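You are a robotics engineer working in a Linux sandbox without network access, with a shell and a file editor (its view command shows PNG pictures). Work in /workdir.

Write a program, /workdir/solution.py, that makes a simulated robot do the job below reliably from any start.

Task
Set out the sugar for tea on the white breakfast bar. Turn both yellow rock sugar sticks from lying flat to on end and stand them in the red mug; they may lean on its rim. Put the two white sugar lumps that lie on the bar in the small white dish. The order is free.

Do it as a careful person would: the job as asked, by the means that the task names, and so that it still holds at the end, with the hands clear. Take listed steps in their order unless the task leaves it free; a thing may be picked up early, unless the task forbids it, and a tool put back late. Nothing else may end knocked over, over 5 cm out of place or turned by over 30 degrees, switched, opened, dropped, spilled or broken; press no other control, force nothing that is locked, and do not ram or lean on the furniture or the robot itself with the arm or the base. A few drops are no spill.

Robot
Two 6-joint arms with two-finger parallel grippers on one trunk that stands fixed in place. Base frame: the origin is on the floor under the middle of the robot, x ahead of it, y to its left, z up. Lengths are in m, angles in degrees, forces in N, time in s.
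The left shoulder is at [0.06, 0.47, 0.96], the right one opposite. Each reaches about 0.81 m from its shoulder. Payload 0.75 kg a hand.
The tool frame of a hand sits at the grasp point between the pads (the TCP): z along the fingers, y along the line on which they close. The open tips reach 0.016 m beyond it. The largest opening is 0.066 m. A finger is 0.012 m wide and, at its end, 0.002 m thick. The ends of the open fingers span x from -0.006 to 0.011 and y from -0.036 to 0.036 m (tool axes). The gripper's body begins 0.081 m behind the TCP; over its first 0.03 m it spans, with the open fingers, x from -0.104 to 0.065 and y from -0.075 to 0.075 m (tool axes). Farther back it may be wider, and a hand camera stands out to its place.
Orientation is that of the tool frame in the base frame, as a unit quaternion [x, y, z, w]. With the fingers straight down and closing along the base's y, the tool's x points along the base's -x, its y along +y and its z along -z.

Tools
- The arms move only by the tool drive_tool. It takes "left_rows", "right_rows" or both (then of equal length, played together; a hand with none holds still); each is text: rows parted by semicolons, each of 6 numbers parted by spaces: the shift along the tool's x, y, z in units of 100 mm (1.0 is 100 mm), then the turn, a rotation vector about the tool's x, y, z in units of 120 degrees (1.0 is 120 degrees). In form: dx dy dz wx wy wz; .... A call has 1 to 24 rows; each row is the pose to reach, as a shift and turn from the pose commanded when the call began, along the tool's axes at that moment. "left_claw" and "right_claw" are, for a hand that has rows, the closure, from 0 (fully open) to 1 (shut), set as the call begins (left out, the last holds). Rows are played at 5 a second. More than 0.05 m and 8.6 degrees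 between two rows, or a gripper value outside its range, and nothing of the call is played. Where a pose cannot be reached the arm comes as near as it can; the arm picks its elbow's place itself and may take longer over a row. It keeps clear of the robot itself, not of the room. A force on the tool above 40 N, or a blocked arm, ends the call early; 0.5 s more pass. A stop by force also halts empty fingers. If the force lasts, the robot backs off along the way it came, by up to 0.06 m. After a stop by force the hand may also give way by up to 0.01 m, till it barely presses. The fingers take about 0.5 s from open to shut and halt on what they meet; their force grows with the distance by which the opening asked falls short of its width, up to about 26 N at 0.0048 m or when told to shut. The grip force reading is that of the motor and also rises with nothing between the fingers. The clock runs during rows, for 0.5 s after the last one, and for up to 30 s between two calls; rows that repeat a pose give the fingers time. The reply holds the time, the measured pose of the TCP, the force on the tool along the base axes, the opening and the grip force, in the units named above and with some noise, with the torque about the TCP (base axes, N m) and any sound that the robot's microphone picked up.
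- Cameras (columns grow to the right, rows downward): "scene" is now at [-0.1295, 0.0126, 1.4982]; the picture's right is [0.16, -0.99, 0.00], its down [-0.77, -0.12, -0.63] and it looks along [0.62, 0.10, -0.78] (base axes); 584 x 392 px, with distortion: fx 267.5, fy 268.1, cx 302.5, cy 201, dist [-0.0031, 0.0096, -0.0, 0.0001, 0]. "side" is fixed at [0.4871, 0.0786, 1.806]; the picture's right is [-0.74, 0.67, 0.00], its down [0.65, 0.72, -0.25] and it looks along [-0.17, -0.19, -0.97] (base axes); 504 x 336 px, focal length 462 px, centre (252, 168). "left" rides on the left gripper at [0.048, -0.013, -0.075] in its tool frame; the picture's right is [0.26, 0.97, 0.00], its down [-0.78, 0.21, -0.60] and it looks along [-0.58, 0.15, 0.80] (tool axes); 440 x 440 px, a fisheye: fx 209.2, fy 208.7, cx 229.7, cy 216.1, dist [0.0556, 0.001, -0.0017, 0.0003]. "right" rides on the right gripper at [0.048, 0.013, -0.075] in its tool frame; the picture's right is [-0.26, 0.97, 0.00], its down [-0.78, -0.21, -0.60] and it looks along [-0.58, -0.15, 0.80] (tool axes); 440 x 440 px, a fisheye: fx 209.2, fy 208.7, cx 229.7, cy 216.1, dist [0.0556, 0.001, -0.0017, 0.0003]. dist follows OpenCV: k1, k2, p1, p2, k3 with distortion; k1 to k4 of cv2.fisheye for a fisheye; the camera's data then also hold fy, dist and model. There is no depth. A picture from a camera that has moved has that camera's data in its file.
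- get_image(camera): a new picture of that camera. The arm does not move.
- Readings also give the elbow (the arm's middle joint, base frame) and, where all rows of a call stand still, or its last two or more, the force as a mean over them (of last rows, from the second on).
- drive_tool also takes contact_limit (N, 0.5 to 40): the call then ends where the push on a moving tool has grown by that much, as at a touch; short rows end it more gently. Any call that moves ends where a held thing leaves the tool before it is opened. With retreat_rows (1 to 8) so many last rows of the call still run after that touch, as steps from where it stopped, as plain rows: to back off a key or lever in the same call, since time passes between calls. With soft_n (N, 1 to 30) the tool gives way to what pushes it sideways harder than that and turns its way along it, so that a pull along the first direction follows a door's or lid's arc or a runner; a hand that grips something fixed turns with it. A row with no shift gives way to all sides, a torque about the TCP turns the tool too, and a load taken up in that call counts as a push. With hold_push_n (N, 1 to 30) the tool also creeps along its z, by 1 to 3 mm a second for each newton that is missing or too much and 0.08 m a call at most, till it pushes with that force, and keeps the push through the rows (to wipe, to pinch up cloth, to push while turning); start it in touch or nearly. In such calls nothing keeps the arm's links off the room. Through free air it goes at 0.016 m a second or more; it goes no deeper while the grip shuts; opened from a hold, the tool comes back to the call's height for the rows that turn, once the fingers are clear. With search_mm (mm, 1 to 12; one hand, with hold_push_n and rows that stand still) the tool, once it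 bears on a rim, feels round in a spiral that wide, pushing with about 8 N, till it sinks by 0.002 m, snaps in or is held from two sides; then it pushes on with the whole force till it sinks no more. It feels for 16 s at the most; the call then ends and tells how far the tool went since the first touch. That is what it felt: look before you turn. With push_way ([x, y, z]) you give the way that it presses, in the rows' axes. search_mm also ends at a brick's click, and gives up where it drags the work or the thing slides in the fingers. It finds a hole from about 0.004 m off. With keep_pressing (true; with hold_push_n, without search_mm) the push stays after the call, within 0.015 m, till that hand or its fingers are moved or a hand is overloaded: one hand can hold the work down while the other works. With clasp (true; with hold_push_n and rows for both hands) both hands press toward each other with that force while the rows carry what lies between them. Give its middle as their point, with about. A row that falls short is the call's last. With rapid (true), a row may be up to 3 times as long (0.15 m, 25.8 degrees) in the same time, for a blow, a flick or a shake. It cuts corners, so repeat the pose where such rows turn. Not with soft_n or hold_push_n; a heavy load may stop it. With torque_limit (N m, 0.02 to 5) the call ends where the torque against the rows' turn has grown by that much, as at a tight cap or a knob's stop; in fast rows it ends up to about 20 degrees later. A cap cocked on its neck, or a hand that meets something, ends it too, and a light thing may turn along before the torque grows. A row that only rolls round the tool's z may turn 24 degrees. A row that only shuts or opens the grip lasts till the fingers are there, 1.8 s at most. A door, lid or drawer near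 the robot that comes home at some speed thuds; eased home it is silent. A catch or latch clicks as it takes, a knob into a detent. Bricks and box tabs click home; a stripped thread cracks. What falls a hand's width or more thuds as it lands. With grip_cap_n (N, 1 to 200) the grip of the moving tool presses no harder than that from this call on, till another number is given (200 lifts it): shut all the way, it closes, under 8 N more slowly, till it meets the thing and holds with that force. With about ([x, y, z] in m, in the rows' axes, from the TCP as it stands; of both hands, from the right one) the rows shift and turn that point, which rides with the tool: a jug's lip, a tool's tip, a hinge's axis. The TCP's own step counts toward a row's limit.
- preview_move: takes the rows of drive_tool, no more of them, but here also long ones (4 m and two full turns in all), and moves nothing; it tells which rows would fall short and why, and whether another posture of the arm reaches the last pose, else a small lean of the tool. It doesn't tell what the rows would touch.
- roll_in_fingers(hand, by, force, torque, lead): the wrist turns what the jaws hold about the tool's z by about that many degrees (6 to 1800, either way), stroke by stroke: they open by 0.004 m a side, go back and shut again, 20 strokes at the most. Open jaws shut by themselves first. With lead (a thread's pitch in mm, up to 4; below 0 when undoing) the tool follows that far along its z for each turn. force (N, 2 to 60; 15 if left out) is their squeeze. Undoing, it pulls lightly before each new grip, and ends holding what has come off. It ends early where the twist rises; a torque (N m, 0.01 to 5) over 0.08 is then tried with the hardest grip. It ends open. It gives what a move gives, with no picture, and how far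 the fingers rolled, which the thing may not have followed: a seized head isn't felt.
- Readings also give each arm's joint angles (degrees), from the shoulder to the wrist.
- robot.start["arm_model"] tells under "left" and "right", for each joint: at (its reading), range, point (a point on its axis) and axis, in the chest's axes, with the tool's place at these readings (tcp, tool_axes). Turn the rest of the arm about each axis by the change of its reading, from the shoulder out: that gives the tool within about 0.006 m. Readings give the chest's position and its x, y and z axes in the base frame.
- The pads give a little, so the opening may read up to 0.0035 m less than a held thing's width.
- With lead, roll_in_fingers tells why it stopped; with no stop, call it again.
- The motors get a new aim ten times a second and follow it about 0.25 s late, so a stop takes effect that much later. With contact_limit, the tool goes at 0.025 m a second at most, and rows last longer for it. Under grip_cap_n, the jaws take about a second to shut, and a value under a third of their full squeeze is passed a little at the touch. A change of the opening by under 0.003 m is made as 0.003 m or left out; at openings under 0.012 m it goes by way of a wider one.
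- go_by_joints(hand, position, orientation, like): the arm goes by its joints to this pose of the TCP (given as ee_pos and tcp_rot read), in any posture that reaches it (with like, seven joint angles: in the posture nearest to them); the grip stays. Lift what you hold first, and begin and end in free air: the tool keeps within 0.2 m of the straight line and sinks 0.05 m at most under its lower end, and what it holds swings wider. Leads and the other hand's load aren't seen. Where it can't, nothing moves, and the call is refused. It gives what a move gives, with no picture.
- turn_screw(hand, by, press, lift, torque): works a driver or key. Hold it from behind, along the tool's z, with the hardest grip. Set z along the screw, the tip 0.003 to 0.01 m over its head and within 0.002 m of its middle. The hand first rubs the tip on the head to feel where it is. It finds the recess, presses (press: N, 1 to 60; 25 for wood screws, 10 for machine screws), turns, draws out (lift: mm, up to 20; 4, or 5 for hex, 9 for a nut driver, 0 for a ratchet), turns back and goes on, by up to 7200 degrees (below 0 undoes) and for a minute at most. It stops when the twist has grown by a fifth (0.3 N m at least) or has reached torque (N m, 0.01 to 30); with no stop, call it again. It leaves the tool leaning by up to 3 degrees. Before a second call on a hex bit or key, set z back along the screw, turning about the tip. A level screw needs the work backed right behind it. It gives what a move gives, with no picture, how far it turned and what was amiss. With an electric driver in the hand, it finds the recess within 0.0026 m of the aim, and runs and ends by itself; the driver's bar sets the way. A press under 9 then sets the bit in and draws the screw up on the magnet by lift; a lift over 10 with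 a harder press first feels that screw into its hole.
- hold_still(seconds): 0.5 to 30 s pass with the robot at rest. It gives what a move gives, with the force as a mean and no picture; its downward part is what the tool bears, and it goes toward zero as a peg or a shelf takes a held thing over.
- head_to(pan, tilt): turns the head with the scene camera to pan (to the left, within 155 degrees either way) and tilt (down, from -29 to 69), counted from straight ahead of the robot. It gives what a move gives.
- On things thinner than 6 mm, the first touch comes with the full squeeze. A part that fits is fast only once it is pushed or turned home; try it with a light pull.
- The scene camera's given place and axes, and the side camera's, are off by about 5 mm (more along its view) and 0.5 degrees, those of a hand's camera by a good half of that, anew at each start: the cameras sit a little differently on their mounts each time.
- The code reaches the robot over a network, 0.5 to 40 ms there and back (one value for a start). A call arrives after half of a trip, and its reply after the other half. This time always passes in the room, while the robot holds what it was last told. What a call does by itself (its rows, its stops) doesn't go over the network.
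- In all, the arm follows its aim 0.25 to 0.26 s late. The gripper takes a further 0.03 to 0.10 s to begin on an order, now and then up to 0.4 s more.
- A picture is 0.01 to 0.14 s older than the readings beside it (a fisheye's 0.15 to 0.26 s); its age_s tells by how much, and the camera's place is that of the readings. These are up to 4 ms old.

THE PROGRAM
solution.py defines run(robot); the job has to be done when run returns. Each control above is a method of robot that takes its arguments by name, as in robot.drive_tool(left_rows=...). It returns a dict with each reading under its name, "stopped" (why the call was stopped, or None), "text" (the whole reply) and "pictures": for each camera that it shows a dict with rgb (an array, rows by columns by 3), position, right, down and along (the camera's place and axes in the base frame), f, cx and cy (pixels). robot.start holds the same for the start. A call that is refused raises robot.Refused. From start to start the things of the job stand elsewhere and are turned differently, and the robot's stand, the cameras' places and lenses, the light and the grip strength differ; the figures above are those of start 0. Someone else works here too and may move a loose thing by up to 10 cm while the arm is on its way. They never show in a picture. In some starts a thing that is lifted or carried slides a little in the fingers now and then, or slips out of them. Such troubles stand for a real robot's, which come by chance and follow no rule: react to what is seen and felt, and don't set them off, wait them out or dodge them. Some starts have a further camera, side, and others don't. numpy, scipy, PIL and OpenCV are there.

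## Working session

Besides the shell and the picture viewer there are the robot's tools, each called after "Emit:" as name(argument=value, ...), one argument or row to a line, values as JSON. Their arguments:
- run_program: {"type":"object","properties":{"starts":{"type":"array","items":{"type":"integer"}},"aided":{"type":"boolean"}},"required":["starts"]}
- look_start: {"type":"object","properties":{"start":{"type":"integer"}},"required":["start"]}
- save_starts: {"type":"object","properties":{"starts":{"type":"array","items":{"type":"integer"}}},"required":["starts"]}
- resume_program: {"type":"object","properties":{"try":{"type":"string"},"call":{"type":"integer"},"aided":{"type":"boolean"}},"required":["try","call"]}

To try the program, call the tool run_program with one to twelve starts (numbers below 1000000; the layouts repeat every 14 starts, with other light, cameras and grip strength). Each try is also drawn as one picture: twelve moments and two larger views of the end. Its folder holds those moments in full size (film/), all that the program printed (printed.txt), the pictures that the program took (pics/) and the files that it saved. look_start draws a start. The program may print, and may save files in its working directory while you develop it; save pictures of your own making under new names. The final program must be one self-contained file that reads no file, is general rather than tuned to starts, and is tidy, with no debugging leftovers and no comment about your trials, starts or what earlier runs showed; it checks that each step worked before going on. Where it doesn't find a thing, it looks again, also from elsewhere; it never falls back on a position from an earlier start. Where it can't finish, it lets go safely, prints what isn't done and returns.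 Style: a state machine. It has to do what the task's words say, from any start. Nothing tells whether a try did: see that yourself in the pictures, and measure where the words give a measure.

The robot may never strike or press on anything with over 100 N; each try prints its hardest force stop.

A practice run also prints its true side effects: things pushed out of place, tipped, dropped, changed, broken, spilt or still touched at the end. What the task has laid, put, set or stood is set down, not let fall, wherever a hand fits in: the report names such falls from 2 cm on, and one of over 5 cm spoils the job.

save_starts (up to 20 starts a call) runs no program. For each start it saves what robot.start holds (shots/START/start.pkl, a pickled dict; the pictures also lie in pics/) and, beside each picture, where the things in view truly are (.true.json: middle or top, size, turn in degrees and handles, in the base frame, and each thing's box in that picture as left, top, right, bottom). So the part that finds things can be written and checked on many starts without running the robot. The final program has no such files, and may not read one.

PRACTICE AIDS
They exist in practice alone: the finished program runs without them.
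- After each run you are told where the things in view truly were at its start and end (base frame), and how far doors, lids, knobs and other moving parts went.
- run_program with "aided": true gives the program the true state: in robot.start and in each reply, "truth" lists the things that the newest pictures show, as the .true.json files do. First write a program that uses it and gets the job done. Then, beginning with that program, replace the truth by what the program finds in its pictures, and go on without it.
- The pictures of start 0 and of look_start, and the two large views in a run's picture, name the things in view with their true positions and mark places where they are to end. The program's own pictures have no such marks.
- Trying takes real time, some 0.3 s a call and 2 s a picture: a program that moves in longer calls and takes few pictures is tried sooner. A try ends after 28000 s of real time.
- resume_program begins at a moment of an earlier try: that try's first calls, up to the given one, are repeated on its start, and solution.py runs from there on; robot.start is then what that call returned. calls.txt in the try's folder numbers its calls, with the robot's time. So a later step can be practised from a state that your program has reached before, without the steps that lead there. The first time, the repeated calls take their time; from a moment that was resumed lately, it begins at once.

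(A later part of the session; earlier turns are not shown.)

```bash
cd /workdir; cat src/e_plan.py
```

```text
# ---------------------------------------------------------------- planning

FINGER_BALLS = [  # place along the finger, radius, places across it
    (0.014, 0.002, (0.0, 0.0035, 0.007)), (0.009, 0.003, (-0.001, 0.007)), (0.002, 0.0045, (-0.003, 0.007)),
    (-0.008, 0.007, (-0.005, 0.008)), (-0.02, 0.010, (-0.007, 0.008)), (-0.035, 0.014, (-0.01, 0.008)),
    (-0.055, 0.016, (-0.016, 0.015)), (-0.07, 0.016, (-0.016, 0.015))]
BODY_BALLS = np.array(
    [(x, y, -0.09, 0.023) for x in (-0.01, 0.01) for y in (-0.062, -0.031, 0, 0.031, 0.062)]
    + [(0.053, 0, -0.087, 0.024), (-0.05, 0, -0.11, 0.028), (-0.095, 0, -0.123, 0.044)]
    + [(0, 0, z, 0.046) for z in (-0.13, -0.17, -0.21, -0.25)])

# Pieces in their own axes: the origin is the sugar's middle, x runs along a stick to its handle.
SUGAR_BOX = {"lump": box_corners(*np.outer([LUMP_SIDE, LUMP_SIDE, LUMP_HEIGHT], [-0.5, 0.5])),
             "stick": box_corners(*np.outer([SUGAR_LENGTH, SUGAR_SIDE, SUGAR_SIDE], [-0.5, 0.5]))}
STICK_LINE = np.outer([-SUGAR_LENGTH / 2, SUGAR_LENGTH / 2, HANDLE_END], [1, 0, 0])
SUGAR_RADIUS = 0.0105
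PIECE_BALLS = {"lump": np.array([(0, 0, 0, SUGAR_RADIUS)]),
               "stick": np.array([(x, 0, 0, SUGAR_RADIUS) for x in np.linspace(-0.023, 0.023, 6)]
                                 + [(x, 0, 0, WOOD_RADIUS) for x in np.linspace(0.037, HANDLE_END, 9)])}

WALLS = {"mug": np.array([[MUG_INNER + 0.002, 0], [MUG_INNER + 0.002, MUG_HEIGHT - 0.002]]),
         "dish": np.array([[DISH_FLAT + 0.002, 0.002], [DISH_RIM - 0.001, DISH_HEIGHT - 0.002]])}
EXTENT, FAR = {"mug": 0.08, "dish": 0.05, "lump": 0.011, "stick": 0.08}, 0.04

TIP_GAP, HOVER, LIFT, DROP, STEP = {"lump": 0.003, "stick": 0.0015}, 0.03, 0.04, 0.003, 0.013
SPOT_RADII, VESSEL_GAP = {"lump": (0.013, 0.019), "stick": (0.012, 0.016, 0.02)}, 0.009
RELAY_COST, HOPELESS = 5.0, 40.0


class NoWay(Exception):
    """No free path or posture was found."""


@dataclass
class Hold:
    """A piece in the hand: its own axes in those of the tool, and the width that the jaws hold."""
    piece: Thing
    pos: np.ndarray
    axes: np.ndarray
    width: float

    def points(self, shape):
        return carried(self.pos, self.axes, shape)

    @property
    def anchor(self):
        """The point by which the piece is aimed: a stick's sugar end, a lump's middle."""
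        return self.points(STICK_LINE)[0] if self.piece.kind == "stick" else self.pos

    def balls(self):
        balls = PIECE_BALLS[self.piece.kind]
        return np.c_[self.points(balls[:, :3]), balls[:, 3]]

    def frame(self, tool):
        """The piece's middle and axes for a pose of the tool."""
        return tool[0] + tool[1] @ self.pos, tool[1] @ self.axes

    def body(self, tool):
        if self.piece.kind == "stick":
            return stick_body(carried(*self.frame(tool), STICK_LINE))
        return [carried(*self.frame(tool), 1.3 * SUGAR_BOX["lump"])]

    def matches(self, opening):
        """Whether jaws that stopped at this opening can be holding the piece."""
        return 0.2 * self.width < opening < self.width + 0.006

    def refit(self, views, tool, others):
        """Follow a stick that has swung or slid between the pads."""
        swing, slide, sink = grid(np.r_[0, -9:0:3, 2:30:2, 30:100:4] * DEG, np.array([0, -3, 3, 6, 10, 15]) * 0.001,
                                  np.array([0, -3, 3]) * 0.001)
        along, pivot = self.axes[:, 0], FINGERTIPS - [0, 0, 0.007]
        pivot = self.pos + along * ((pivot - self.pos) @ along)
        shift = self.pos - pivot - along * slide[:, None] - self.axes[:, 2] * sink[:, None]
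        pos, axes = pivot + apply(rot(1, -swing), shift), rot(1, -swing) @ self.axes
        bodies = carried(*tool, carried(pos, axes, SUGAR_BOX["stick"]))
        fit = sum(sugar_cover(view, bodies, others) * (1 if view.hand else 0.15) for view in views)
        fit -= 0.025 * np.sqrt(np.abs(swing) / 0.1 + np.abs(slide) / 0.004 + np.abs(sink) / 0.002)
        self.pos, self.axes = pos[fit.argmax()], axes[fit.argmax()]


@dataclass
class Stroke:
    """A pose at which to grasp or let go, with the offsets of the way in and the way out."""
    cost: float
    pos: np.ndarray
    axes: np.ndarray
    entry: np.ndarray
    exit: np.ndarray
    opening: float
    hold: Hold
    final: bool = True
    frame: tuple = None


def way_down(entry):
    """Offsets from a stroke's end in short steps, top first. A level shift is made just under the mug's rim."""
    share = np.linspace(0, 1, 2 + int(entry[..., 2].max() / STEP))
    level = np.interp(share, [0.2, 0.37], [1, 0])
    return entry[..., None, :] * np.stack([level, level, 1 - share], -1)


def hand_balls(opening, hold=None):
    fingers = [(x, side * (opening / 2 + radius), z, radius)
               for side in (-1, 1) for z, radius, across in FINGER_BALLS for x in across]
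    return np.concatenate([fingers, BODY_BALLS] + ([hold.balls()] if hold else []))


def shortfall(value, wanted):
    return np.maximum(1 - value / wanted, 0) ** 2


def cheapest(costs, *extras, batch=60):
    """Near the least of costs + extras, and its index. Each extra, a function of indices that
    is never negative, is worked out only for those options that can still win."""
    order = np.argsort(costs)[:np.isfinite(costs).sum()]
    best = np.inf, None
    for first in range(0, len(order), batch):
        part = order[first:first + batch]
        totals = costs[part]
        for extra in extras:
            hopeful = totals < best[0] - 0.3
            part, totals = part[hopeful], totals[hopeful]
            if len(part):
                totals = totals + extra(part)
        if len(part) and totals.min() < best[0]:
            best = totals.min(), part[totals.argmin()]
    return best


def grips(kind, any_end):
    """Ways to take a piece: cost, turn and skew of the hand, tilt, place along it, width, opening."""
    if kind == "lump":
        turn, skew, tilt, spare = grid(np.arange(4) * 90, [0, -12, 12], np.arange(-20, 51, 10), [0.02, 0.012])
        cost = (tilt / 30) ** 2 + (skew / 12) ** 2 + 0.3 * (spare < 0.02)
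        station, width = 0 * spare, 0 * spare + LUMP_SIDE
    else:
        turn, skew, tilt, station, spare = grid(
            [0, 180] if any_end else [0], [0, -5, 5, -10, 10], np.arange(-40, 41 if any_end else 11, 5),
            [0.0, 0.05, 0.075] if any_end else [0.068, 0.08, 0.093], [0.022, 0.013])
        width = np.where(station > 0, 2 * WOOD_RADIUS, SUGAR_SIDE)
        ideal = (0, 0.05) if any_end else (-28, 0.068)
        cost = (((tilt - ideal[0]) / 22) ** 2 + (skew / 7) ** 2 + 10 * np.abs(station - ideal[1])
                + 0.3 * (spare < 0.02))
    return cost, turn * DEG, skew * DEG, tilt * DEG, station, width, width + spare


def grip_pose(kind, turn, tilt, station):
    """The tool in the piece's axes, with the fingertips just off the bar."""
    axes = tool_axes(turn, tilt)
    height = MIDDLE_HEIGHT[kind] + 0.001 * (kind == "lump")
    depth = (height - TIP_GAP[kind] - np.ptp(TIP_X) / 2 * np.abs(np.sin(tilt))) / np.cos(tilt)
    pad = np.stack([station, 0 * station, 0 * station + height - MIDDLE_HEIGHT[kind]], -1)
    return pad - apply(axes, FINGERTIPS) + axes[..., 2] * depth[..., None], axes


class Planner:
    """Chooses grasps, set-downs, viewpoints and paths for one arm, all by least cost."""

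    def __init__(self, world, arm):
        self.world, self.arm = world, arm
        self.low, self.high = self.chain.limits[:, 0] + 3 * DEG, self.chain.limits[:, 1] - 3 * DEG
        self.low[2:5] = self.chain.crook + 13 * DEG, -120 * DEG, 12 * DEG
        self.high[3] = 120 * DEG
        self.dice = np.random.default_rng(0)

    @property
    def chain(self):
        return self.arm.chain

    def strain(self, q):
        """Zero where the joints have room; infinite at full stretch, at a stop, with the wrist
        straight, or where the gripper would meet the forearm."""
        read = q - self.world.offsets(self.arm.hand)
        room = np.minimum(read - self.low, self.high - read)
        cost = (shortfall(room, np.array([5, 6, 24, 25, 18, 5]) * DEG) * [2, 3, 8, 2, 2, 2]).sum(-1)
        off_forearm = 0.096 + 0.095 * np.sin(q[..., 4]) * np.cos(q[..., 5]) + 0.077 * np.cos(q[..., 4])
        return np.where((room > 0).all(-1) & (off_forearm > 0), cost + 2 * shortfall(off_forearm, 0.015), np.inf)

    def variety(self, piece, count):
        """Costs that keep the arm from repeating just what has failed with this piece."""
        return piece.failures * self.dice.random(count)

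    def azimuth(self, point):
        return bearing(point[:2] - self.chain.shoulder[:2])

    def facing(self, point):
        """An easy posture that points the hand toward a place."""
        azimuth = self.azimuth(point)
        reach = np.clip(norm(point[:2] - self.chain.shoulder[:2]), 0.35, 0.58)
        pos = at_height(self.chain.shoulder[:2] + unit(azimuth) * reach, self.world.bar_z + 0.13)
        return self.chain.joints(pos, tool_axes(azimuth, 25 * DEG))

    def distance_to(self, thing, points):
        world = self.world
        if thing.kind == "stick":
            end, neck, tip = world.stick_points(thing)
            inset = (neck - end) * 0.12
            return np.minimum(segment_distance(points, end + inset, neck - inset) - SUGAR_RADIUS,
                              segment_distance(points, neck, tip) - WOOD_RADIUS)
        if thing.kind == "lump":
            return norm(points - world.middle(thing)) - SUGAR_RADIUS
        off = points - world.foot(thing)
        section = np.stack([norm(off[:, :2]), off[:, 2]], -1)
        gap = segment_distance(section, *WALLS[thing.kind]) - 0.002
        if thing is world.mug:
            aside = np.abs(wrap(HANDLE_WAYS[:, None] - world.handle_ways())).min(1) - 5 * DEG
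            aside = np.interp(bearing(off), HANDLE_WAYS, np.maximum(aside, 0), period=2 * np.pi)
            turned = at_height(section[:, :1] * unit(aside), off[:, 2])
            gap = np.min([gap] + [norm(turned - [out, 0, up]) - 0.008 for out, up in MUG_HANDLE], 0)
        return gap

    def distance(self, points, radii, things=None):
        """From each set of balls to the nearest thing, up to FAR."""
        gaps, radii = np.full(points.shape[:-1], FAR), np.broadcast_to(radii, points.shape[:-1])
        for thing in things or self.world.obstacles():
            close = norm(points - self.world.middle(thing)) - radii < EXTENT[thing.kind] + FAR
            gaps[close] = np.minimum(gaps[close], self.distance_to(thing, points[close]) - radii[close])
        return gaps.min(-1)

    def clearance(self, q, opening, hold=None):
        """For each posture, how far arm, hand and load stay from the things and from the bar."""
        balls = hand_balls(opening, hold)
        elbow, wrist, pos, axes = self.chain.frames(q)
        forearm = wrist[..., None, :] + (elbow - wrist)[..., None, :] * np.array([[0.2], [0.4], [0.6]])
        points = np.concatenate([carried(pos, axes, balls[:, :3]), forearm], -2)
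        radii = np.r_[balls[:, 3], [0.045] * 3]
        return self.distance(points, radii), (points[..., 2] - radii).min(-1) - self.world.bar_z

    def crowding(self, q, opening, hold=None, wanted=0.012):
        """Cost of coming near things or bar along each line of postures."""
        things, bar = (gap.min(-1) for gap in self.clearance(q, opening, hold))
        return np.where((things > 0) & (bar > -0.004), 8 * shortfall(things, wanted), np.inf)

    def lines(self, pos, axes, shift, count):
        """Postures from each pose along a straight shift."""
        way = np.asarray(shift)[..., None, :] * np.linspace(0, 1, count)[:, None]
        return self.chain.joints(pos[..., None, :] + way, axes[..., None, :, :])

    def top_of(self, stroke):
        return self.chain.joints(stroke.pos + stroke.entry, stroke.axes)

    def fit_in_vessel(self, hold, vessel, pos, axes, entry):
        """For each set-down, the cost of the load's way in. It has to clear the vessel; a piece in there gives way."""
        load = hold.balls()
        way = carried(pos, axes, load[:, :3])[:, None] + way_down(entry)[:, :, None]
        tight = shortfall(self.distance(way, load[:, 3]), VESSEL_GAP)
        free = self.distance(way, load[:, 3], [vessel]).min(1) > 0
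        return np.where(free, 1.5 * (tight[:, 0] + tight[:, -1]), np.inf)

    def put_in_vessel(self, hold, near=None):
        """The best set-down in mug or dish. The first piece goes to the far side, out of the way;
        a stick enters nearer the mug's middle than where it will stand."""
        world, kind, vessel = self.world, hold.piece.kind, self.world.vessel(hold.piece)
        foot, swing = world.foot(vessel), np.array([0, -15, 15, -30, 30, -50, 50, -70, 70, -90, 90])
        spots = np.concatenate([circle(np.zeros(3), radius, 12) for radius in SPOT_RADII[kind]])
        if kind == "stick":
            swing, lean, spot, inward, drop = grid(swing, [0, 5, -5, 9, 15, 22], range(len(spots)), [1, 0.5, 0], [DROP])
            tilt = np.pi / 2 - np.arctan2(-hold.axes[2, 0], -hold.axes[0, 0]) - lean * DEG
            cost, rise, floor = (lean / 9) ** 2, MUG_HEIGHT - MUG_FLOOR + 0.018, MUG_FLOOR
            opening, aside = hold.width + 0.014, 0.016 * unit(45 * DEG)
        else:
            swing, tilt, spot, inward, drop = grid(swing, np.r_[-10:30:10, 30:71:5] * DEG, range(len(spots)), [0],
                                                   [DROP, 0.007, 0.011, 0.016])
            level = (tool_axes(0, tilt) @ hold.axes)[:, 2, 2]
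            cost = 3 * (1 - level) + tilt ** 2 + ((drop - DROP) / 0.005) ** 2
            rise, floor, opening, aside = DISH_HEIGHT + 0.008, DISH_FLOOR, hold.width + 0.008, np.array([0.013, 0])
        if not world.placed(kind, "home"):
            cost += 200 * (norm(np.c_[spots[:, 0], np.abs(spots[:, 1])] - aside) + abs(norm(spots) - norm(aside)))[spot]
        azimuth = self.azimuth(foot)
        axes, spot = tool_axes(azimuth + swing * DEG, tilt), apply(rot(2, azimuth), spots[spot])
        pos = foot + spot - apply(axes, hold.anchor)
        pos[:, 2] += foot[2] + floor + drop - carried(pos, axes, hold.points(SUGAR_BOX[kind]))[..., 2].min(1)
        entry = UP * (rise - drop[:, None]) - spot * inward[:, None]
        exits = -axes[..., 2] * 0.045 if kind == "stick" else entry + UP * 0.015
        ends = self.lines(pos, axes, entry, 2)
        cost += (swing / 70) ** 2 + self.strain(ends).max(1) + self.variety(hold.piece, len(cost))
        if kind == "stick":
            mouth = foot + spot * (1 - 0.8 * inward[:, None]) + UP * (MUG_HEIGHT - 0.005)
            cost += 10 * shortfall(self.distance(mouth[:, None], SUGAR_RADIUS, [vessel]), 0.02)
        if near is not None:
            cost += np.nan_to_num(norm(ends[:, 1] - near)) / (100 * DEG)

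        def load_cost(i):
            return self.fit_in_vessel(hold, vessel, pos[i], axes[i], entry[i])

        def hand_cost(i):
            down = self.chain.joints(pos[i, None] + way_down(entry[i]), axes[i, None])
            out = self.lines(pos[i], axes[i], exits[i], 3)
            tight = np.maximum(self.crowding(down, hold.width, None, VESSEL_GAP),
                               self.crowding(out, opening, None, VESSEL_GAP))
            return np.where(np.isfinite(self.strain(down).max(1) + self.strain(out).max(1)), tight, np.inf)

        cost, k = cheapest(cost, load_cost, hand_cost)
        return k is not None and Stroke(cost, pos[k], axes[k], entry[k], exits[k], opening, hold)

    def hold_for(self, piece, turn, tilt, station, width):
        pos, axes = grip_pose(piece.kind, turn * (piece.kind == "stick"), tilt, station)
        return Hold(piece, -pos @ axes, axes.T, width)

    def ease(self, piece, places, yaws):
        """For a piece lying at each place and yaw, the cost of taking it home in one go."""
        cost, turn, skew, tilt, station, width, _ = grips(piece.kind, False)
        best, puts = np.full(len(places), np.inf), {}
        for k in np.flatnonzero((skew == 0) & (station == station.min()))[::2]:
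            if tilt[k] not in puts:
                puts[tilt[k]] = self.put_in_vessel(self.hold_for(piece, turn[k], tilt[k], station[k], width[k]))
            if puts[tilt[k]]:
                pos, axes = grip_pose(piece.kind, turn[k], tilt[k], station[k])
                q = self.lines(places + apply(rot(2, yaws), pos), rot(2, yaws) @ axes, UP * LIFT, 2)
                best = np.minimum(best, cost[k] + puts[tilt[k]].cost + self.strain(q).max(1))
        return best

    def put_on_bar(self, places, yaws, onward, hold):
        """The best of these places to lay the piece flat, given the cost of going on from each."""
        axes = rot(2, yaws) @ hold.axes.T
        pos = places + UP * 0.002 - apply(axes, hold.pos)
        down, opening = self.lines(pos, axes, UP * LIFT, 3), hold.width + 0.016
        cost, k = cheapest(onward + self.strain(down).max(1), lambda i: self.crowding(down[i], opening, hold, 0.03))
        return k is not None and Stroke(cost + RELAY_COST, pos[k], axes[k], UP * LIFT, UP * LIFT, opening, hold, False)

    def pick(self, piece, sequel, any_end=False):
        """The best grasp, counting the cost of the set-down that `sequel` finds for it."""
        cost, turn, skew, tilt, station, width, opening = grips(piece.kind, any_end)
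        pos, axes = grip_pose(piece.kind, turn + skew, tilt, station)
        middle, frame = self.world.frame(piece)
        pos, axes = middle + apply(frame, pos), frame @ axes
        down = self.lines(pos, axes, UP * LIFT, 4)
        holds = [self.hold_for(piece, *grip) for grip in zip(turn, tilt, station, width)]
        cost = cost + self.strain(down).max(1) + 0.1 * np.nan_to_num(down[:, 0, 5]) ** 2
        cost += self.variety(piece, len(cost))
        for gap in np.unique(opening):
            fit = np.flatnonzero((opening == gap) & np.isfinite(cost))
            cost[fit] += self.crowding(down[fit], gap, None, 0.009)
        known = {}

        def later(part):
            key = holds[part[0]].pos.round(4).tobytes()
            if key not in known:
                put = sequel(holds[part[0]])
                known[key] = put.cost if put else np.inf
            return known[key]

        piece.place = "hand"
        cost, k = cheapest(cost, later, batch=1)
        piece.place = "bar"
        return k is not None and Stroke(cost, pos[k], axes[k], UP * HOVER, UP * LIFT, opening[k], holds[k],
                                        not any_end, self.world.frame(piece))

    def follow_piece(self, grasp):
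        """The same grasp at the piece's newest place, or False if it is not free there."""
        old, new = grasp.frame, self.world.frame(grasp.hold.piece)
        turn = new[1] @ old[1].T
        grasp = replace(grasp, pos=new[0] + turn @ (grasp.pos - old[0]), axes=turn @ grasp.axes, frame=new)
        down = self.lines(grasp.pos, grasp.axes, grasp.exit, 4)
        return np.isfinite(self.strain(down).max() + self.crowding(down, grasp.opening)) and grasp

    def visible(self, pos, axes, points, balls):
        """Which points the hand's camera sees from each pose, past its fingers, load and the mug."""
        lens, sight = self.arm.mount[0], self.arm.mount[1][:, 2]
        camera = pos + apply(axes, lens)
        rays = points - camera[:, None]
        local = rays @ axes / norm(rays)[..., None]
        blocks = balls[balls[:, 2] > -0.06]
        reach = norm(blocks[:, :3] - lens)
        covered = local @ (blocks[:, :3] - lens).T / reach > np.cos((blocks[:, 3] + 0.003) / reach)
        seen = (local @ sight > np.cos(53 * DEG)) & ~covered.any(-1)
        for share in np.linspace(0.1, 0.7, 7):
            off = points - rays * share - self.world.foot(self.world.mug)
            seen &= (norm(off[..., :2]) > MUG_OUTER + 0.005) | (off[..., 2] > MUG_HEIGHT)
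        return seen

    def best_view(self, pos, axes, cost, points, opening, hold=None, height=0.0):
        """Of these poses, the posture that best shows the points and keeps off things and bar."""
        q = self.chain.joints(pos, axes)
        cost = cost + self.strain(q) + 12 * (1 - self.visible(pos, axes, points, hand_balls(opening, hold)).mean(1))

        def danger(part):
            things, bar = self.clearance(q[part], opening, hold)
            low = 10 * shortfall(bar, height) if height else 0
            return np.where((things > 0.008) & (bar > 0.015), 5 * shortfall(things, FAR) + low, np.inf)

        k = cheapest(np.nan_to_num(cost, nan=np.inf, posinf=np.inf), danger)[1]
        if k is None:
            raise NoWay("no viewpoint")
        return q[k]

    def vantage(self, points, near, hold=None, tried=()):
        """A posture close to `near`, and away from camera places tried, with a wide view of the points."""
        world, middle = self.world, points.mean(0)
        opening = hold.width if hold else MAX_OPENING
        swing, nod, ahead, aside, reach = grid(
            np.array([0, -20, 20, -45, 45, -75, 75]) * DEG, np.array([0, -15, 15, -30, 30, -45, 45]) * DEG,
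            [0.05, -0.2], [0, -0.4, 0.4], [0.13, 0.155, 0.18, 0.22, 0.27, 0.33])
        axes = rot(2, swing) @ self.chain.pose(near)[1] @ rot(1, -nod)
        aim = apply(axes, np.stack([ahead, aside, np.ones_like(ahead)], -1))
        camera = middle - aim / norm(aim)[:, None] * reach[:, None]
        pos = camera - apply(axes, self.arm.mount[0])
        slant = norm(aim[:, :2]) / np.maximum(-aim[:, 2], 0.01)
        others = np.array([world.foot(t) + UP * LEVELS[t.kind] for t in world.placed()]).reshape(-1, 3)
        company = self.visible(pos, axes, others, hand_balls(opening, hold)) & (norm(others - middle) < 0.25)
        cost = 1.5 * slant ** 2 + 8 * reach + norm(self.chain.joints(pos, axes) - near) / ((35 if hold else 50) * DEG)
        cost += sum(8 * shortfall(norm(camera - earlier), 0.16) for earlier in tried) - 0.3 * company.sum(1)
        if hold:
            load = pos + apply(axes, hold.pos)
            cost += 8 * shortfall(world.margin_on_bar(load), 0.08) + 40 * load[:, 2]
        return self.best_view(pos, axes, cost, points, opening, hold, 0 if hold else 0.11)

    def close_view(self, grasp, points):
        """A posture just over a grasp, turned like it, that shows the points."""
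        back, up = grid([0, 0.015, 0.03, 0.05, 0.07, -0.02], [HOVER, 0.045, 0.06])
        level = at_height(unit(bearing(grasp.axes[:, 0])), 0.0)
        pos = grasp.pos + back[:, None] * level + up[:, None] * UP
        return self.best_view(pos, np.tile(grasp.axes, (len(pos), 1, 1)), 20 * np.abs(back) + 30 * up,
                              points, grasp.opening)

    def route(self, goal, opening, hold=None):
        """A free path to a posture. A load stays low and over bare bar; an empty hand goes far only high up."""
        start, t = self.arm.posture, np.linspace(0, 1, 41)[:, None]
        share = t * t * (3 - 2 * t)
        plain = start + (goal - start) * share
        pos, axes = self.chain.pose(plain)
        anchor = apply(axes, hold.pos if hold else FINGERTIPS)
        curved = pos + anchor
        straight = curved[0] + (curved[-1] - curved[0]) * share
        inward = at_height(-unit(self.azimuth(straight[20])), 0.0)
        bend, lift, pull, dodge = (a[:, None, None] for a in grid(
            [0, 1], [0, 0.02, 0.045, 0.08, 0.13], [0, 0.05, 0.11, -0.05], [0, -0.06, 0.06]))
        bump = np.sin(np.minimum(4 * np.minimum(t, 1 - t), 1) * np.pi / 2)
        ways = (straight + bend * (curved - straight) + bump * lift * UP
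                + np.sin(np.pi * share) * (pull * inward + dodge * np.cross(UP, inward)))
        paths = self.chain.joints(ways - anchor, axes, plain)
        inner = self.strain(paths[:, 3:-3])
        cost = (inner.mean(1) + 12 * norm(np.diff(ways, axis=1)).sum(1)
                + np.where(np.abs(np.diff(paths, axis=1)).max((1, 2)) < 20 * DEG, 0, np.inf))
        if hold:
            cost += 10 * shortfall(self.world.margin_on_bar(ways), 0.08).mean(1) + 15 * lift.ravel()
            for thing in self.world.placed():
                cost += 4 * shortfall(norm((ways - self.world.middle(thing))[..., :2]), 0.1).mean(1)
        ends = np.minimum(*self.clearance(plain[[0, -1]], opening, hold))
        allowed = np.minimum(ends + 0.25 * norm(ways[..., None, :] - curved[[0, -1]]), 0.025).min(-1)

        def danger(part):
            things, bar = self.clearance(paths[part], opening, hold)
            lack = np.maximum(allowed[part] - np.minimum(things, bar), 0).max(1)
            touch = (np.minimum(things, bar) < np.minimum(ends.min() - 0.002, 0.006)).any(1)
            low = 0 if hold else 25 * norm(curved[-1, :2] - curved[0, :2]) * shortfall(bar, 0.11).mean(1)
            return np.where(touch, np.inf, (lack / 0.004) ** 2 + low)

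        k = cheapest(cost, danger, batch=15)[1]
        if k is None:
            raise NoWay("no free path")
        return paths[k]
```

```bash
cd /workdir; cat src/f_job.py
```

```text
# ---------------------------------------------------------------- the job

PARK = np.array([0.25, 0.5, 1.15])
HEAD_POSES = [(0, 45), (-25, 50), (25, 50)]
GRIP_FORCE = {"lump": 15, "stick": 200}
BLOCKED = 0.006  # the lag in a descent that shows a touch
MAX_FAILURES, MAX_SEARCHES, MAX_STEPS = 8, 3, 250


class Job:
    """The state machine: each state is a method that returns the next one, or None at the end.

    begin -> survey -> choose -> inspect -> grasp -> carry -> set_down -> confirm -> survey ...
    survey leads to search while a thing is missing, and choose to review when nothing is left
    to do. A halted move, a failed check or a dead end leads to recover.
    """

    def __init__(self, robot):
        start = robot.start
        self.robot, self.troubles = robot, (Halted, NoWay, ValueError, IndexError, cv2.error, robot.Refused)
        self.world = World({hand: Chain(start["arm_model"][hand], start["chest position"]) for hand in HANDS})
        self.planners = [Planner(self.world, Arm(robot, self.world, hand)) for hand in HANDS]
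        self.planner = self.piece = self.vessel = self.stroke = self.hold = self.escape = None
        self.vain_searches, self.calibrated, self.unchecked = 0, set(), []
        self.blind = {thing: [] for thing in self.world.things}  # camera places from which a thing did not show

    @property
    def arm(self):
        return self.planner.arm

    def run(self):
        state = self.begin
        for _ in range(MAX_STEPS):
            try:
                state = state()
            except self.troubles as trouble:
                print(f"{state.__name__}: {trouble}")
                state = self.recover
            if state is None:
                break
        self.finish()

    # ------------------------------------------------------------ looking

    def take_view(self, head=False):
        view = View(self.robot.get_image(camera="scene")["pictures"]["scene"]) if head else self.arm.picture()
        self.world.set_camera(view, self.world.x)
        return view

    def look_from(self, posture, opening=MAX_OPENING):
        """Go to a posture and add the hand's picture to the map; returns it, the things seen and those moved."""
        self.travel(posture, opening)
        view = self.take_view()
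        return view, *self.world.observe(view)

    def look_past_load(self):
        """Check the load in the hand's and the head's picture, and add both to the map."""
        world, views = self.world, [self.take_view(), self.take_view(head=True)]
        self.check_hold()
        if self.piece.kind == "stick":
            others = [world.body(thing)[0] for thing in world.obstacles() if thing.kind == "stick"]
            self.hold.refit(views, self.arm.pose, others)
        for view in views:
            view.held = np.any([view.silhouette(part, 2) for part in self.hold.body(self.arm.pose)], 0)
        seen, moved = world.observe(views[0])
        if self.vessel is world.mug and self.vessel in seen:
            standing = world.contents(views[0], self.vessel)
            if len(standing) == len(world.placed("stick", "home")):
                world.fill(self.vessel, standing)
        return views[0], seen, moved + world.observe(views[1], seen)[1]

    def check_hold(self):
        if not self.hold.matches(self.arm.opening):
            self.lose_piece()
            raise Halted(f"the {self.piece.kind} has slipped")

    def lose_piece(self):
        self.world.put(self.piece, self.hold.frame(self.arm.pose)[0])
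        self.hold, self.piece.place = None, "lost"

    # ------------------------------------------------------------ moving

    def travel(self, goal, opening=MAX_OPENING, rest=2):
        """Go to a posture by a free path; an empty hand takes this opening on the way."""
        if self.hold:
            self.arm.sweep(self.planner.route(goal, self.hold.width, self.hold), EASY, rest=rest)
        else:
            self.arm.sweep(self.planner.route(goal, max(opening, self.arm.opening)), BRISK, opening, rest)

    def descend(self, stroke):
        """Go down a stroke in short steps, and stop where the tool falls behind as at a touch."""
        self.escape, *goals = stroke.pos + way_down(stroke.entry)
        for goal in goals:
            for _ in range(2):
                self.arm.glide(goal, stroke.axes, SLOW)
                if (self.arm.pose[0] - goal)[2] < BLOCKED:
                    break
            else:
                raise Halted("something is in the way")
        self.arm.settle(stroke.pos, stroke.axes)

    def withdraw(self, stroke):
        self.arm.glide(stroke.pos + stroke.exit, stroke.axes, EASY)
        self.escape = None

    def park(self, planner):
        """Take an empty hand off the bar and out of the head camera's view."""
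        arm = planner.arm
        goal = arm.chain.joints(PARK * [1, np.sign(arm.chain.shoulder[1]), 1], tool_axes(0, 20 * DEG))
        goal[5] = np.clip(arm.posture[5], -70 * DEG, 70 * DEG)
        if norm(arm.pose[0] - arm.chain.pose(goal)[0]) > 0.04:
            self.planner = planner
            arm.sweep(planner.route(goal, arm.opening), BRISK, rest=0)

    def use(self, planner):
        for other in self.planners:
            if other is not planner:
                self.park(other)
        self.planner = planner

    def nearest(self, point):
        return min(self.planners, key=lambda planner: norm((planner.chain.shoulder - point)[:2]))

    # ------------------------------------------------------------ planning

    def relays(self, piece):
        """Places and yaws at which the piece could be laid on the bar, and the cost of going on from each."""
        world = self.world
        x, y, yaws = grid(*(WORK_CENTRE[:, None] + np.arange(-WORK_HALF, WORK_HALF, 0.04)),
                          np.arange(0, 360, 30 if piece.kind == "lump" else 20) * DEG)
        places = at_height(np.stack([x, y], -1), world.bar_z + MIDDLE_HEIGHT[piece.kind])
        room = world.margin_on_bar(carried(places, rot(2, yaws), PIECE_BALLS[piece.kind][:, :3])).min(1)
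        places, yaws = places[room > 0.05], yaws[room > 0.05]
        onward = np.min([other.ease(piece, places, yaws) for other in self.planners], 0).clip(max=HOPELESS)
        return places, yaws, onward + 6 * norm(places - world.foot(piece))

    def plan_grasp(self, piece, planners):
        """The best planner and grasp for a piece: straight home if that is easy, else by way of the bar."""
        options = [(planner, planner.pick(piece, planner.put_in_vessel)) for planner in planners]
        if not any(grasp and grasp.cost < RELAY_COST + 3 for _, grasp in options):
            relays = self.relays(piece)
            options += [(planner, planner.pick(piece, partial(planner.put_on_bar, *relays), True)) for planner in planners]
        options = [(planner, grasp) for planner, grasp in options if grasp and (grasp.final or grasp.cost < HOPELESS)]
        return min(options, key=lambda option: option[1].cost, default=None)

    def replan_grasp(self):
        option = self.plan_grasp(self.piece, [self.planner])
        if option is None:
            raise NoWay(f"no grasp for the {self.piece.kind}")
        self.stroke = option[1]

    def replan_put(self, near=None):
        """Plan the way into the vessel or, failing that, onto the bar."""
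        final = self.stroke.final and self.vessel.place == "bar" and self.piece.failures < MAX_FAILURES
        put = final and self.planner.put_in_vessel(self.hold, near)
        put = put or self.planner.put_on_bar(*self.relays(self.piece), self.hold)
        if not put:
            raise NoWay(f"no place for the {self.piece.kind}")
        self.stroke = put

    # ------------------------------------------------------------ states

    def begin(self):
        """Take both hands out of the way, and find the bar with the head."""
        self.use(None)
        for pan, tilt in HEAD_POSES:
            self.robot.head_to(pan=pan, tilt=tilt)
            self.world.outline = find_bar(self.take_view(head=True), WORK_CENTRE, WORK_HALF + 0.1, self.world.bar_z)
            if self.world.outline is not None:
                return self.survey
        return None

    def survey(self):
        """Map the bar from the head."""
        self.use(None)
        self.world.observe(self.take_view(head=True))
        return self.search if self.world.placed(place="lost") and self.vain_searches < MAX_SEARCHES else self.choose

    def search(self):
        """Look for what is missing with the hand cameras, first where it was last, each time from other places."""
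        world = self.world
        spots = WORK_CENTRE + np.stack(grid(*[np.arange(-WORK_HALF, WORK_HALF, 0.16)] * 2), -1)
        spots = at_height(spots + 0.055 * self.vain_searches, world.bar_z)
        spots = [spot for spot in spots if world.margin_on_bar(spot) > -0.02
                 and norm(spot - self.nearest(spot).chain.shoulder) < 0.85]
        self.vain_searches += 1
        while spots and world.placed(place="lost"):
            spots.sort(key=lambda spot: norm(spot - world.foot(world.placed(place="lost")[0])))
            spot = spots.pop(0)
            self.use(self.nearest(spot))
            with suppress(NoWay):
                self.look_from(self.planner.vantage(circle(spot, 0.08), self.planner.facing(spot)))
        missing = [world.vessel(piece) for piece in world.pieces if piece.place == "lost"]
        self.unchecked += [v for v in world.placed() if v in missing and v not in self.unchecked]
        if not world.placed(place="lost"):
            self.vain_searches -= 1
            return self.choose
        return self.review if self.unchecked else self.survey

    def choose(self):
        """Take the easiest piece next; lumps go first, while nothing stands in the mug."""
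        world, options = self.world, []
        for piece in sorted(world.pieces, key=lambda piece: piece.failures):
            if piece.place == world.vessel(piece).place == "bar" and piece.failures < MAX_FAILURES:
                option = self.plan_grasp(piece, self.planners)
                if option:
                    options.append((option[1].cost + 2 * piece.failures + 8 * (piece.kind == "stick"), piece, *option))
                    if options[-1][0] < 5 + 8 * (piece.kind == "stick") * (not world.placed("lump")):
                        break
        if not options:
            return self.review if self.unchecked else None
        _, self.piece, planner, self.stroke = min(options, key=lambda option: option[0])
        self.vessel = world.vessel(self.piece)
        self.use(planner)
        return self.inspect

    def inspect(self):
        """See the piece from above; an arm's first turn also takes in the vessel, to learn its errors."""
        world, planner, piece = self.world, self.planner, self.piece
        near, tried = planner.chain.joints(self.stroke.pos, self.stroke.axes), self.blind[piece][-3:]
        if planner not in self.calibrated:
            self.calibrated.add(planner)
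            view, _, _ = self.look_from(planner.vantage(world.marks(self.vessel), planner.facing(world.foot(self.vessel))))
            tried.append(view.pos)
        for _ in range(2):
            view, seen, _ = self.look_from(planner.vantage(world.marks(piece), near, tried=tried))
            if piece in seen:
                return self.grasp
            tried.append(view.pos)
        piece.place, self.blind[piece] = "lost", tried
        world.ghosts.append((piece.kind, world.xy(piece)))
        raise NoWay(f"the {piece.kind} is not where it was")

    def grasp(self):
        """Take a last look from close by, go down, shut the jaws, lift, and check the load."""
        world, piece = self.world, self.piece
        self.replan_grasp()
        view, seen, moved = self.look_from(self.planner.close_view(self.stroke, world.marks(piece)), self.stroke.opening)
        if piece in moved or (piece not in seen and world.in_view(view, piece)):
            piece.failures += 1
            return self.inspect if piece.failures < MAX_FAILURES else self.survey
        self.stroke = self.planner.follow_piece(self.stroke)
        if moved or not self.stroke:
            self.replan_grasp()
        grasp = self.stroke
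        self.travel(self.planner.top_of(grasp), grasp.opening)
        self.descend(grasp)
        self.arm.grip(0, grip_cap_n=GRIP_FORCE[piece.kind])
        if not grasp.hold.matches(self.arm.opening):
            self.arm.grip(grasp.opening)
            raise Halted(f"the jaws missed the {piece.kind}")
        self.hold, piece.place = grasp.hold, "hand"
        self.withdraw(grasp)
        self.look_past_load()
        return self.carry

    def carry(self):
        """Bring the piece to where the hand's camera sees the vessel, and plan the set-down on that."""
        world, vessel, tried = self.world, self.vessel, []
        self.replan_put()
        while self.stroke.final:
            self.travel(self.planner.vantage(world.marks(vessel), self.planner.top_of(self.stroke), self.hold, tried))
            view, seen, moved = self.look_past_load()
            tried.append(view.pos)
            sure = vessel in seen and vessel not in moved
            if not sure and len(tried) == 4:
                vessel.place = "lost"
                self.piece.failures += 1
            self.replan_put(self.arm.posture)
            if sure:
                break
        return self.set_down

    def set_down(self):
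        """Look once more from the top, lower the piece till it all but touches, let go and draw back."""
        world, piece, put = self.world, self.piece, self.stroke
        self.travel(self.planner.top_of(put))
        foot, anchor = world.foot(self.vessel), self.hold.anchor
        moved = self.look_past_load()[2]
        if (moved or norm(self.hold.anchor - anchor) > 0.012) and piece.failures < MAX_FAILURES:
            piece.failures += 1
            return self.carry
        if put.final:
            put.pos = put.pos + world.foot(self.vessel) - foot + put.axes @ (anchor - self.hold.anchor)
        self.descend(put)
        self.check_hold()
        if put.final and self.vessel is world.mug and not world.mug_stands(self.take_view()):
            raise Halted("the mug is not around the stick")
        pos, axes = self.hold.frame(self.arm.pose)
        self.arm.grip(put.opening)
        self.hold = None
        if put.final:
            world.bring_home(piece, pos, axes)
            self.unchecked = [vessel for vessel in world.placed() if vessel in map(world.vessel, world.placed(place="home"))]
        else:
            world.put(piece, pos, bearing(axes[:, 0]), 0.004)
            piece.failures, piece.relaid = piece.failures + piece.relaid, True
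        self.withdraw(put)
        return self.confirm if put.final else self.survey

    def confirm(self):
        """Count what the vessel holds, from up to three sides."""
        world, vessel, planner = self.world, self.vessel, self.planner
        expected = sum(world.vessel(piece) is vessel and piece.place != "bar" for piece in world.pieces)
        self.unchecked.remove(vessel)
        found, tried = [], self.blind[vessel]
        for _ in range(3):
            near = planner.facing(world.foot(vessel))
            view, seen, _ = self.look_from(planner.vantage(world.marks(vessel), near, tried=tried[-4:]))
            tried.append(view.pos)
            if vessel in seen:
                found = max(found, world.contents(view, vessel), key=len)
            if len(found) >= expected:
                tried.clear()
                break
        world.fill(vessel, found)
        return self.survey

    def review(self):
        """Turn to a vessel that has not been looked into since the last piece was moved."""
        self.piece, self.vessel = None, self.unchecked[0]
        self.use(self.nearest(self.world.foot(self.vessel)))
        return self.confirm

    def recover(self):
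        """Back out upward; then go on with the piece if it is still held, else look the bar over."""
        if self.piece:
            self.piece.failures += 1
        if self.hold and not self.hold.matches(self.arm.opening):
            self.lose_piece()
        escape, self.escape = self.escape, None
        with suppress(*self.troubles):
            if escape is not None:
                self.world.doubt()
                self.arm.glide(escape, self.arm.pose[1], EASY)
            elif self.planner and not self.hold:
                self.arm.lift(0.02)
        if self.hold and self.piece.failures > MAX_FAILURES + 1:
            self.let_down()
        return self.carry if self.hold else self.begin if self.world.outline is None else self.survey

    # ------------------------------------------------------------ the end

    def let_down(self):
        """Lower what the hand holds just where it is, till it touches, and let go."""
        pos, axes = self.arm.pose
        rise = UP * max(self.planner.clearance(self.arm.posture, self.hold.width, self.hold)[1], 0)
        stroke = Stroke(0, pos - rise, axes, rise, rise, self.hold.width + 0.014, self.hold)
        with suppress(*self.troubles):
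            self.descend(stroke)
        self.lose_piece()
        with suppress(*self.troubles):
            self.arm.grip(stroke.opening)
            self.withdraw(stroke)

    def finish(self):
        if self.hold:
            self.let_down()
        for planner in self.planners:
            with suppress(*self.troubles):
                self.park(planner)
        left = [piece for piece in self.world.pieces if piece.place != "home"]
        for piece in left:
            print(f"Not done: a {piece.kind} was not seen in the {self.world.vessel(piece).kind}.")
        if not left:
            print("Done: both sticks stand in the mug and both lumps lie in the dish.")


def run(robot):
    Job(robot).run()
```

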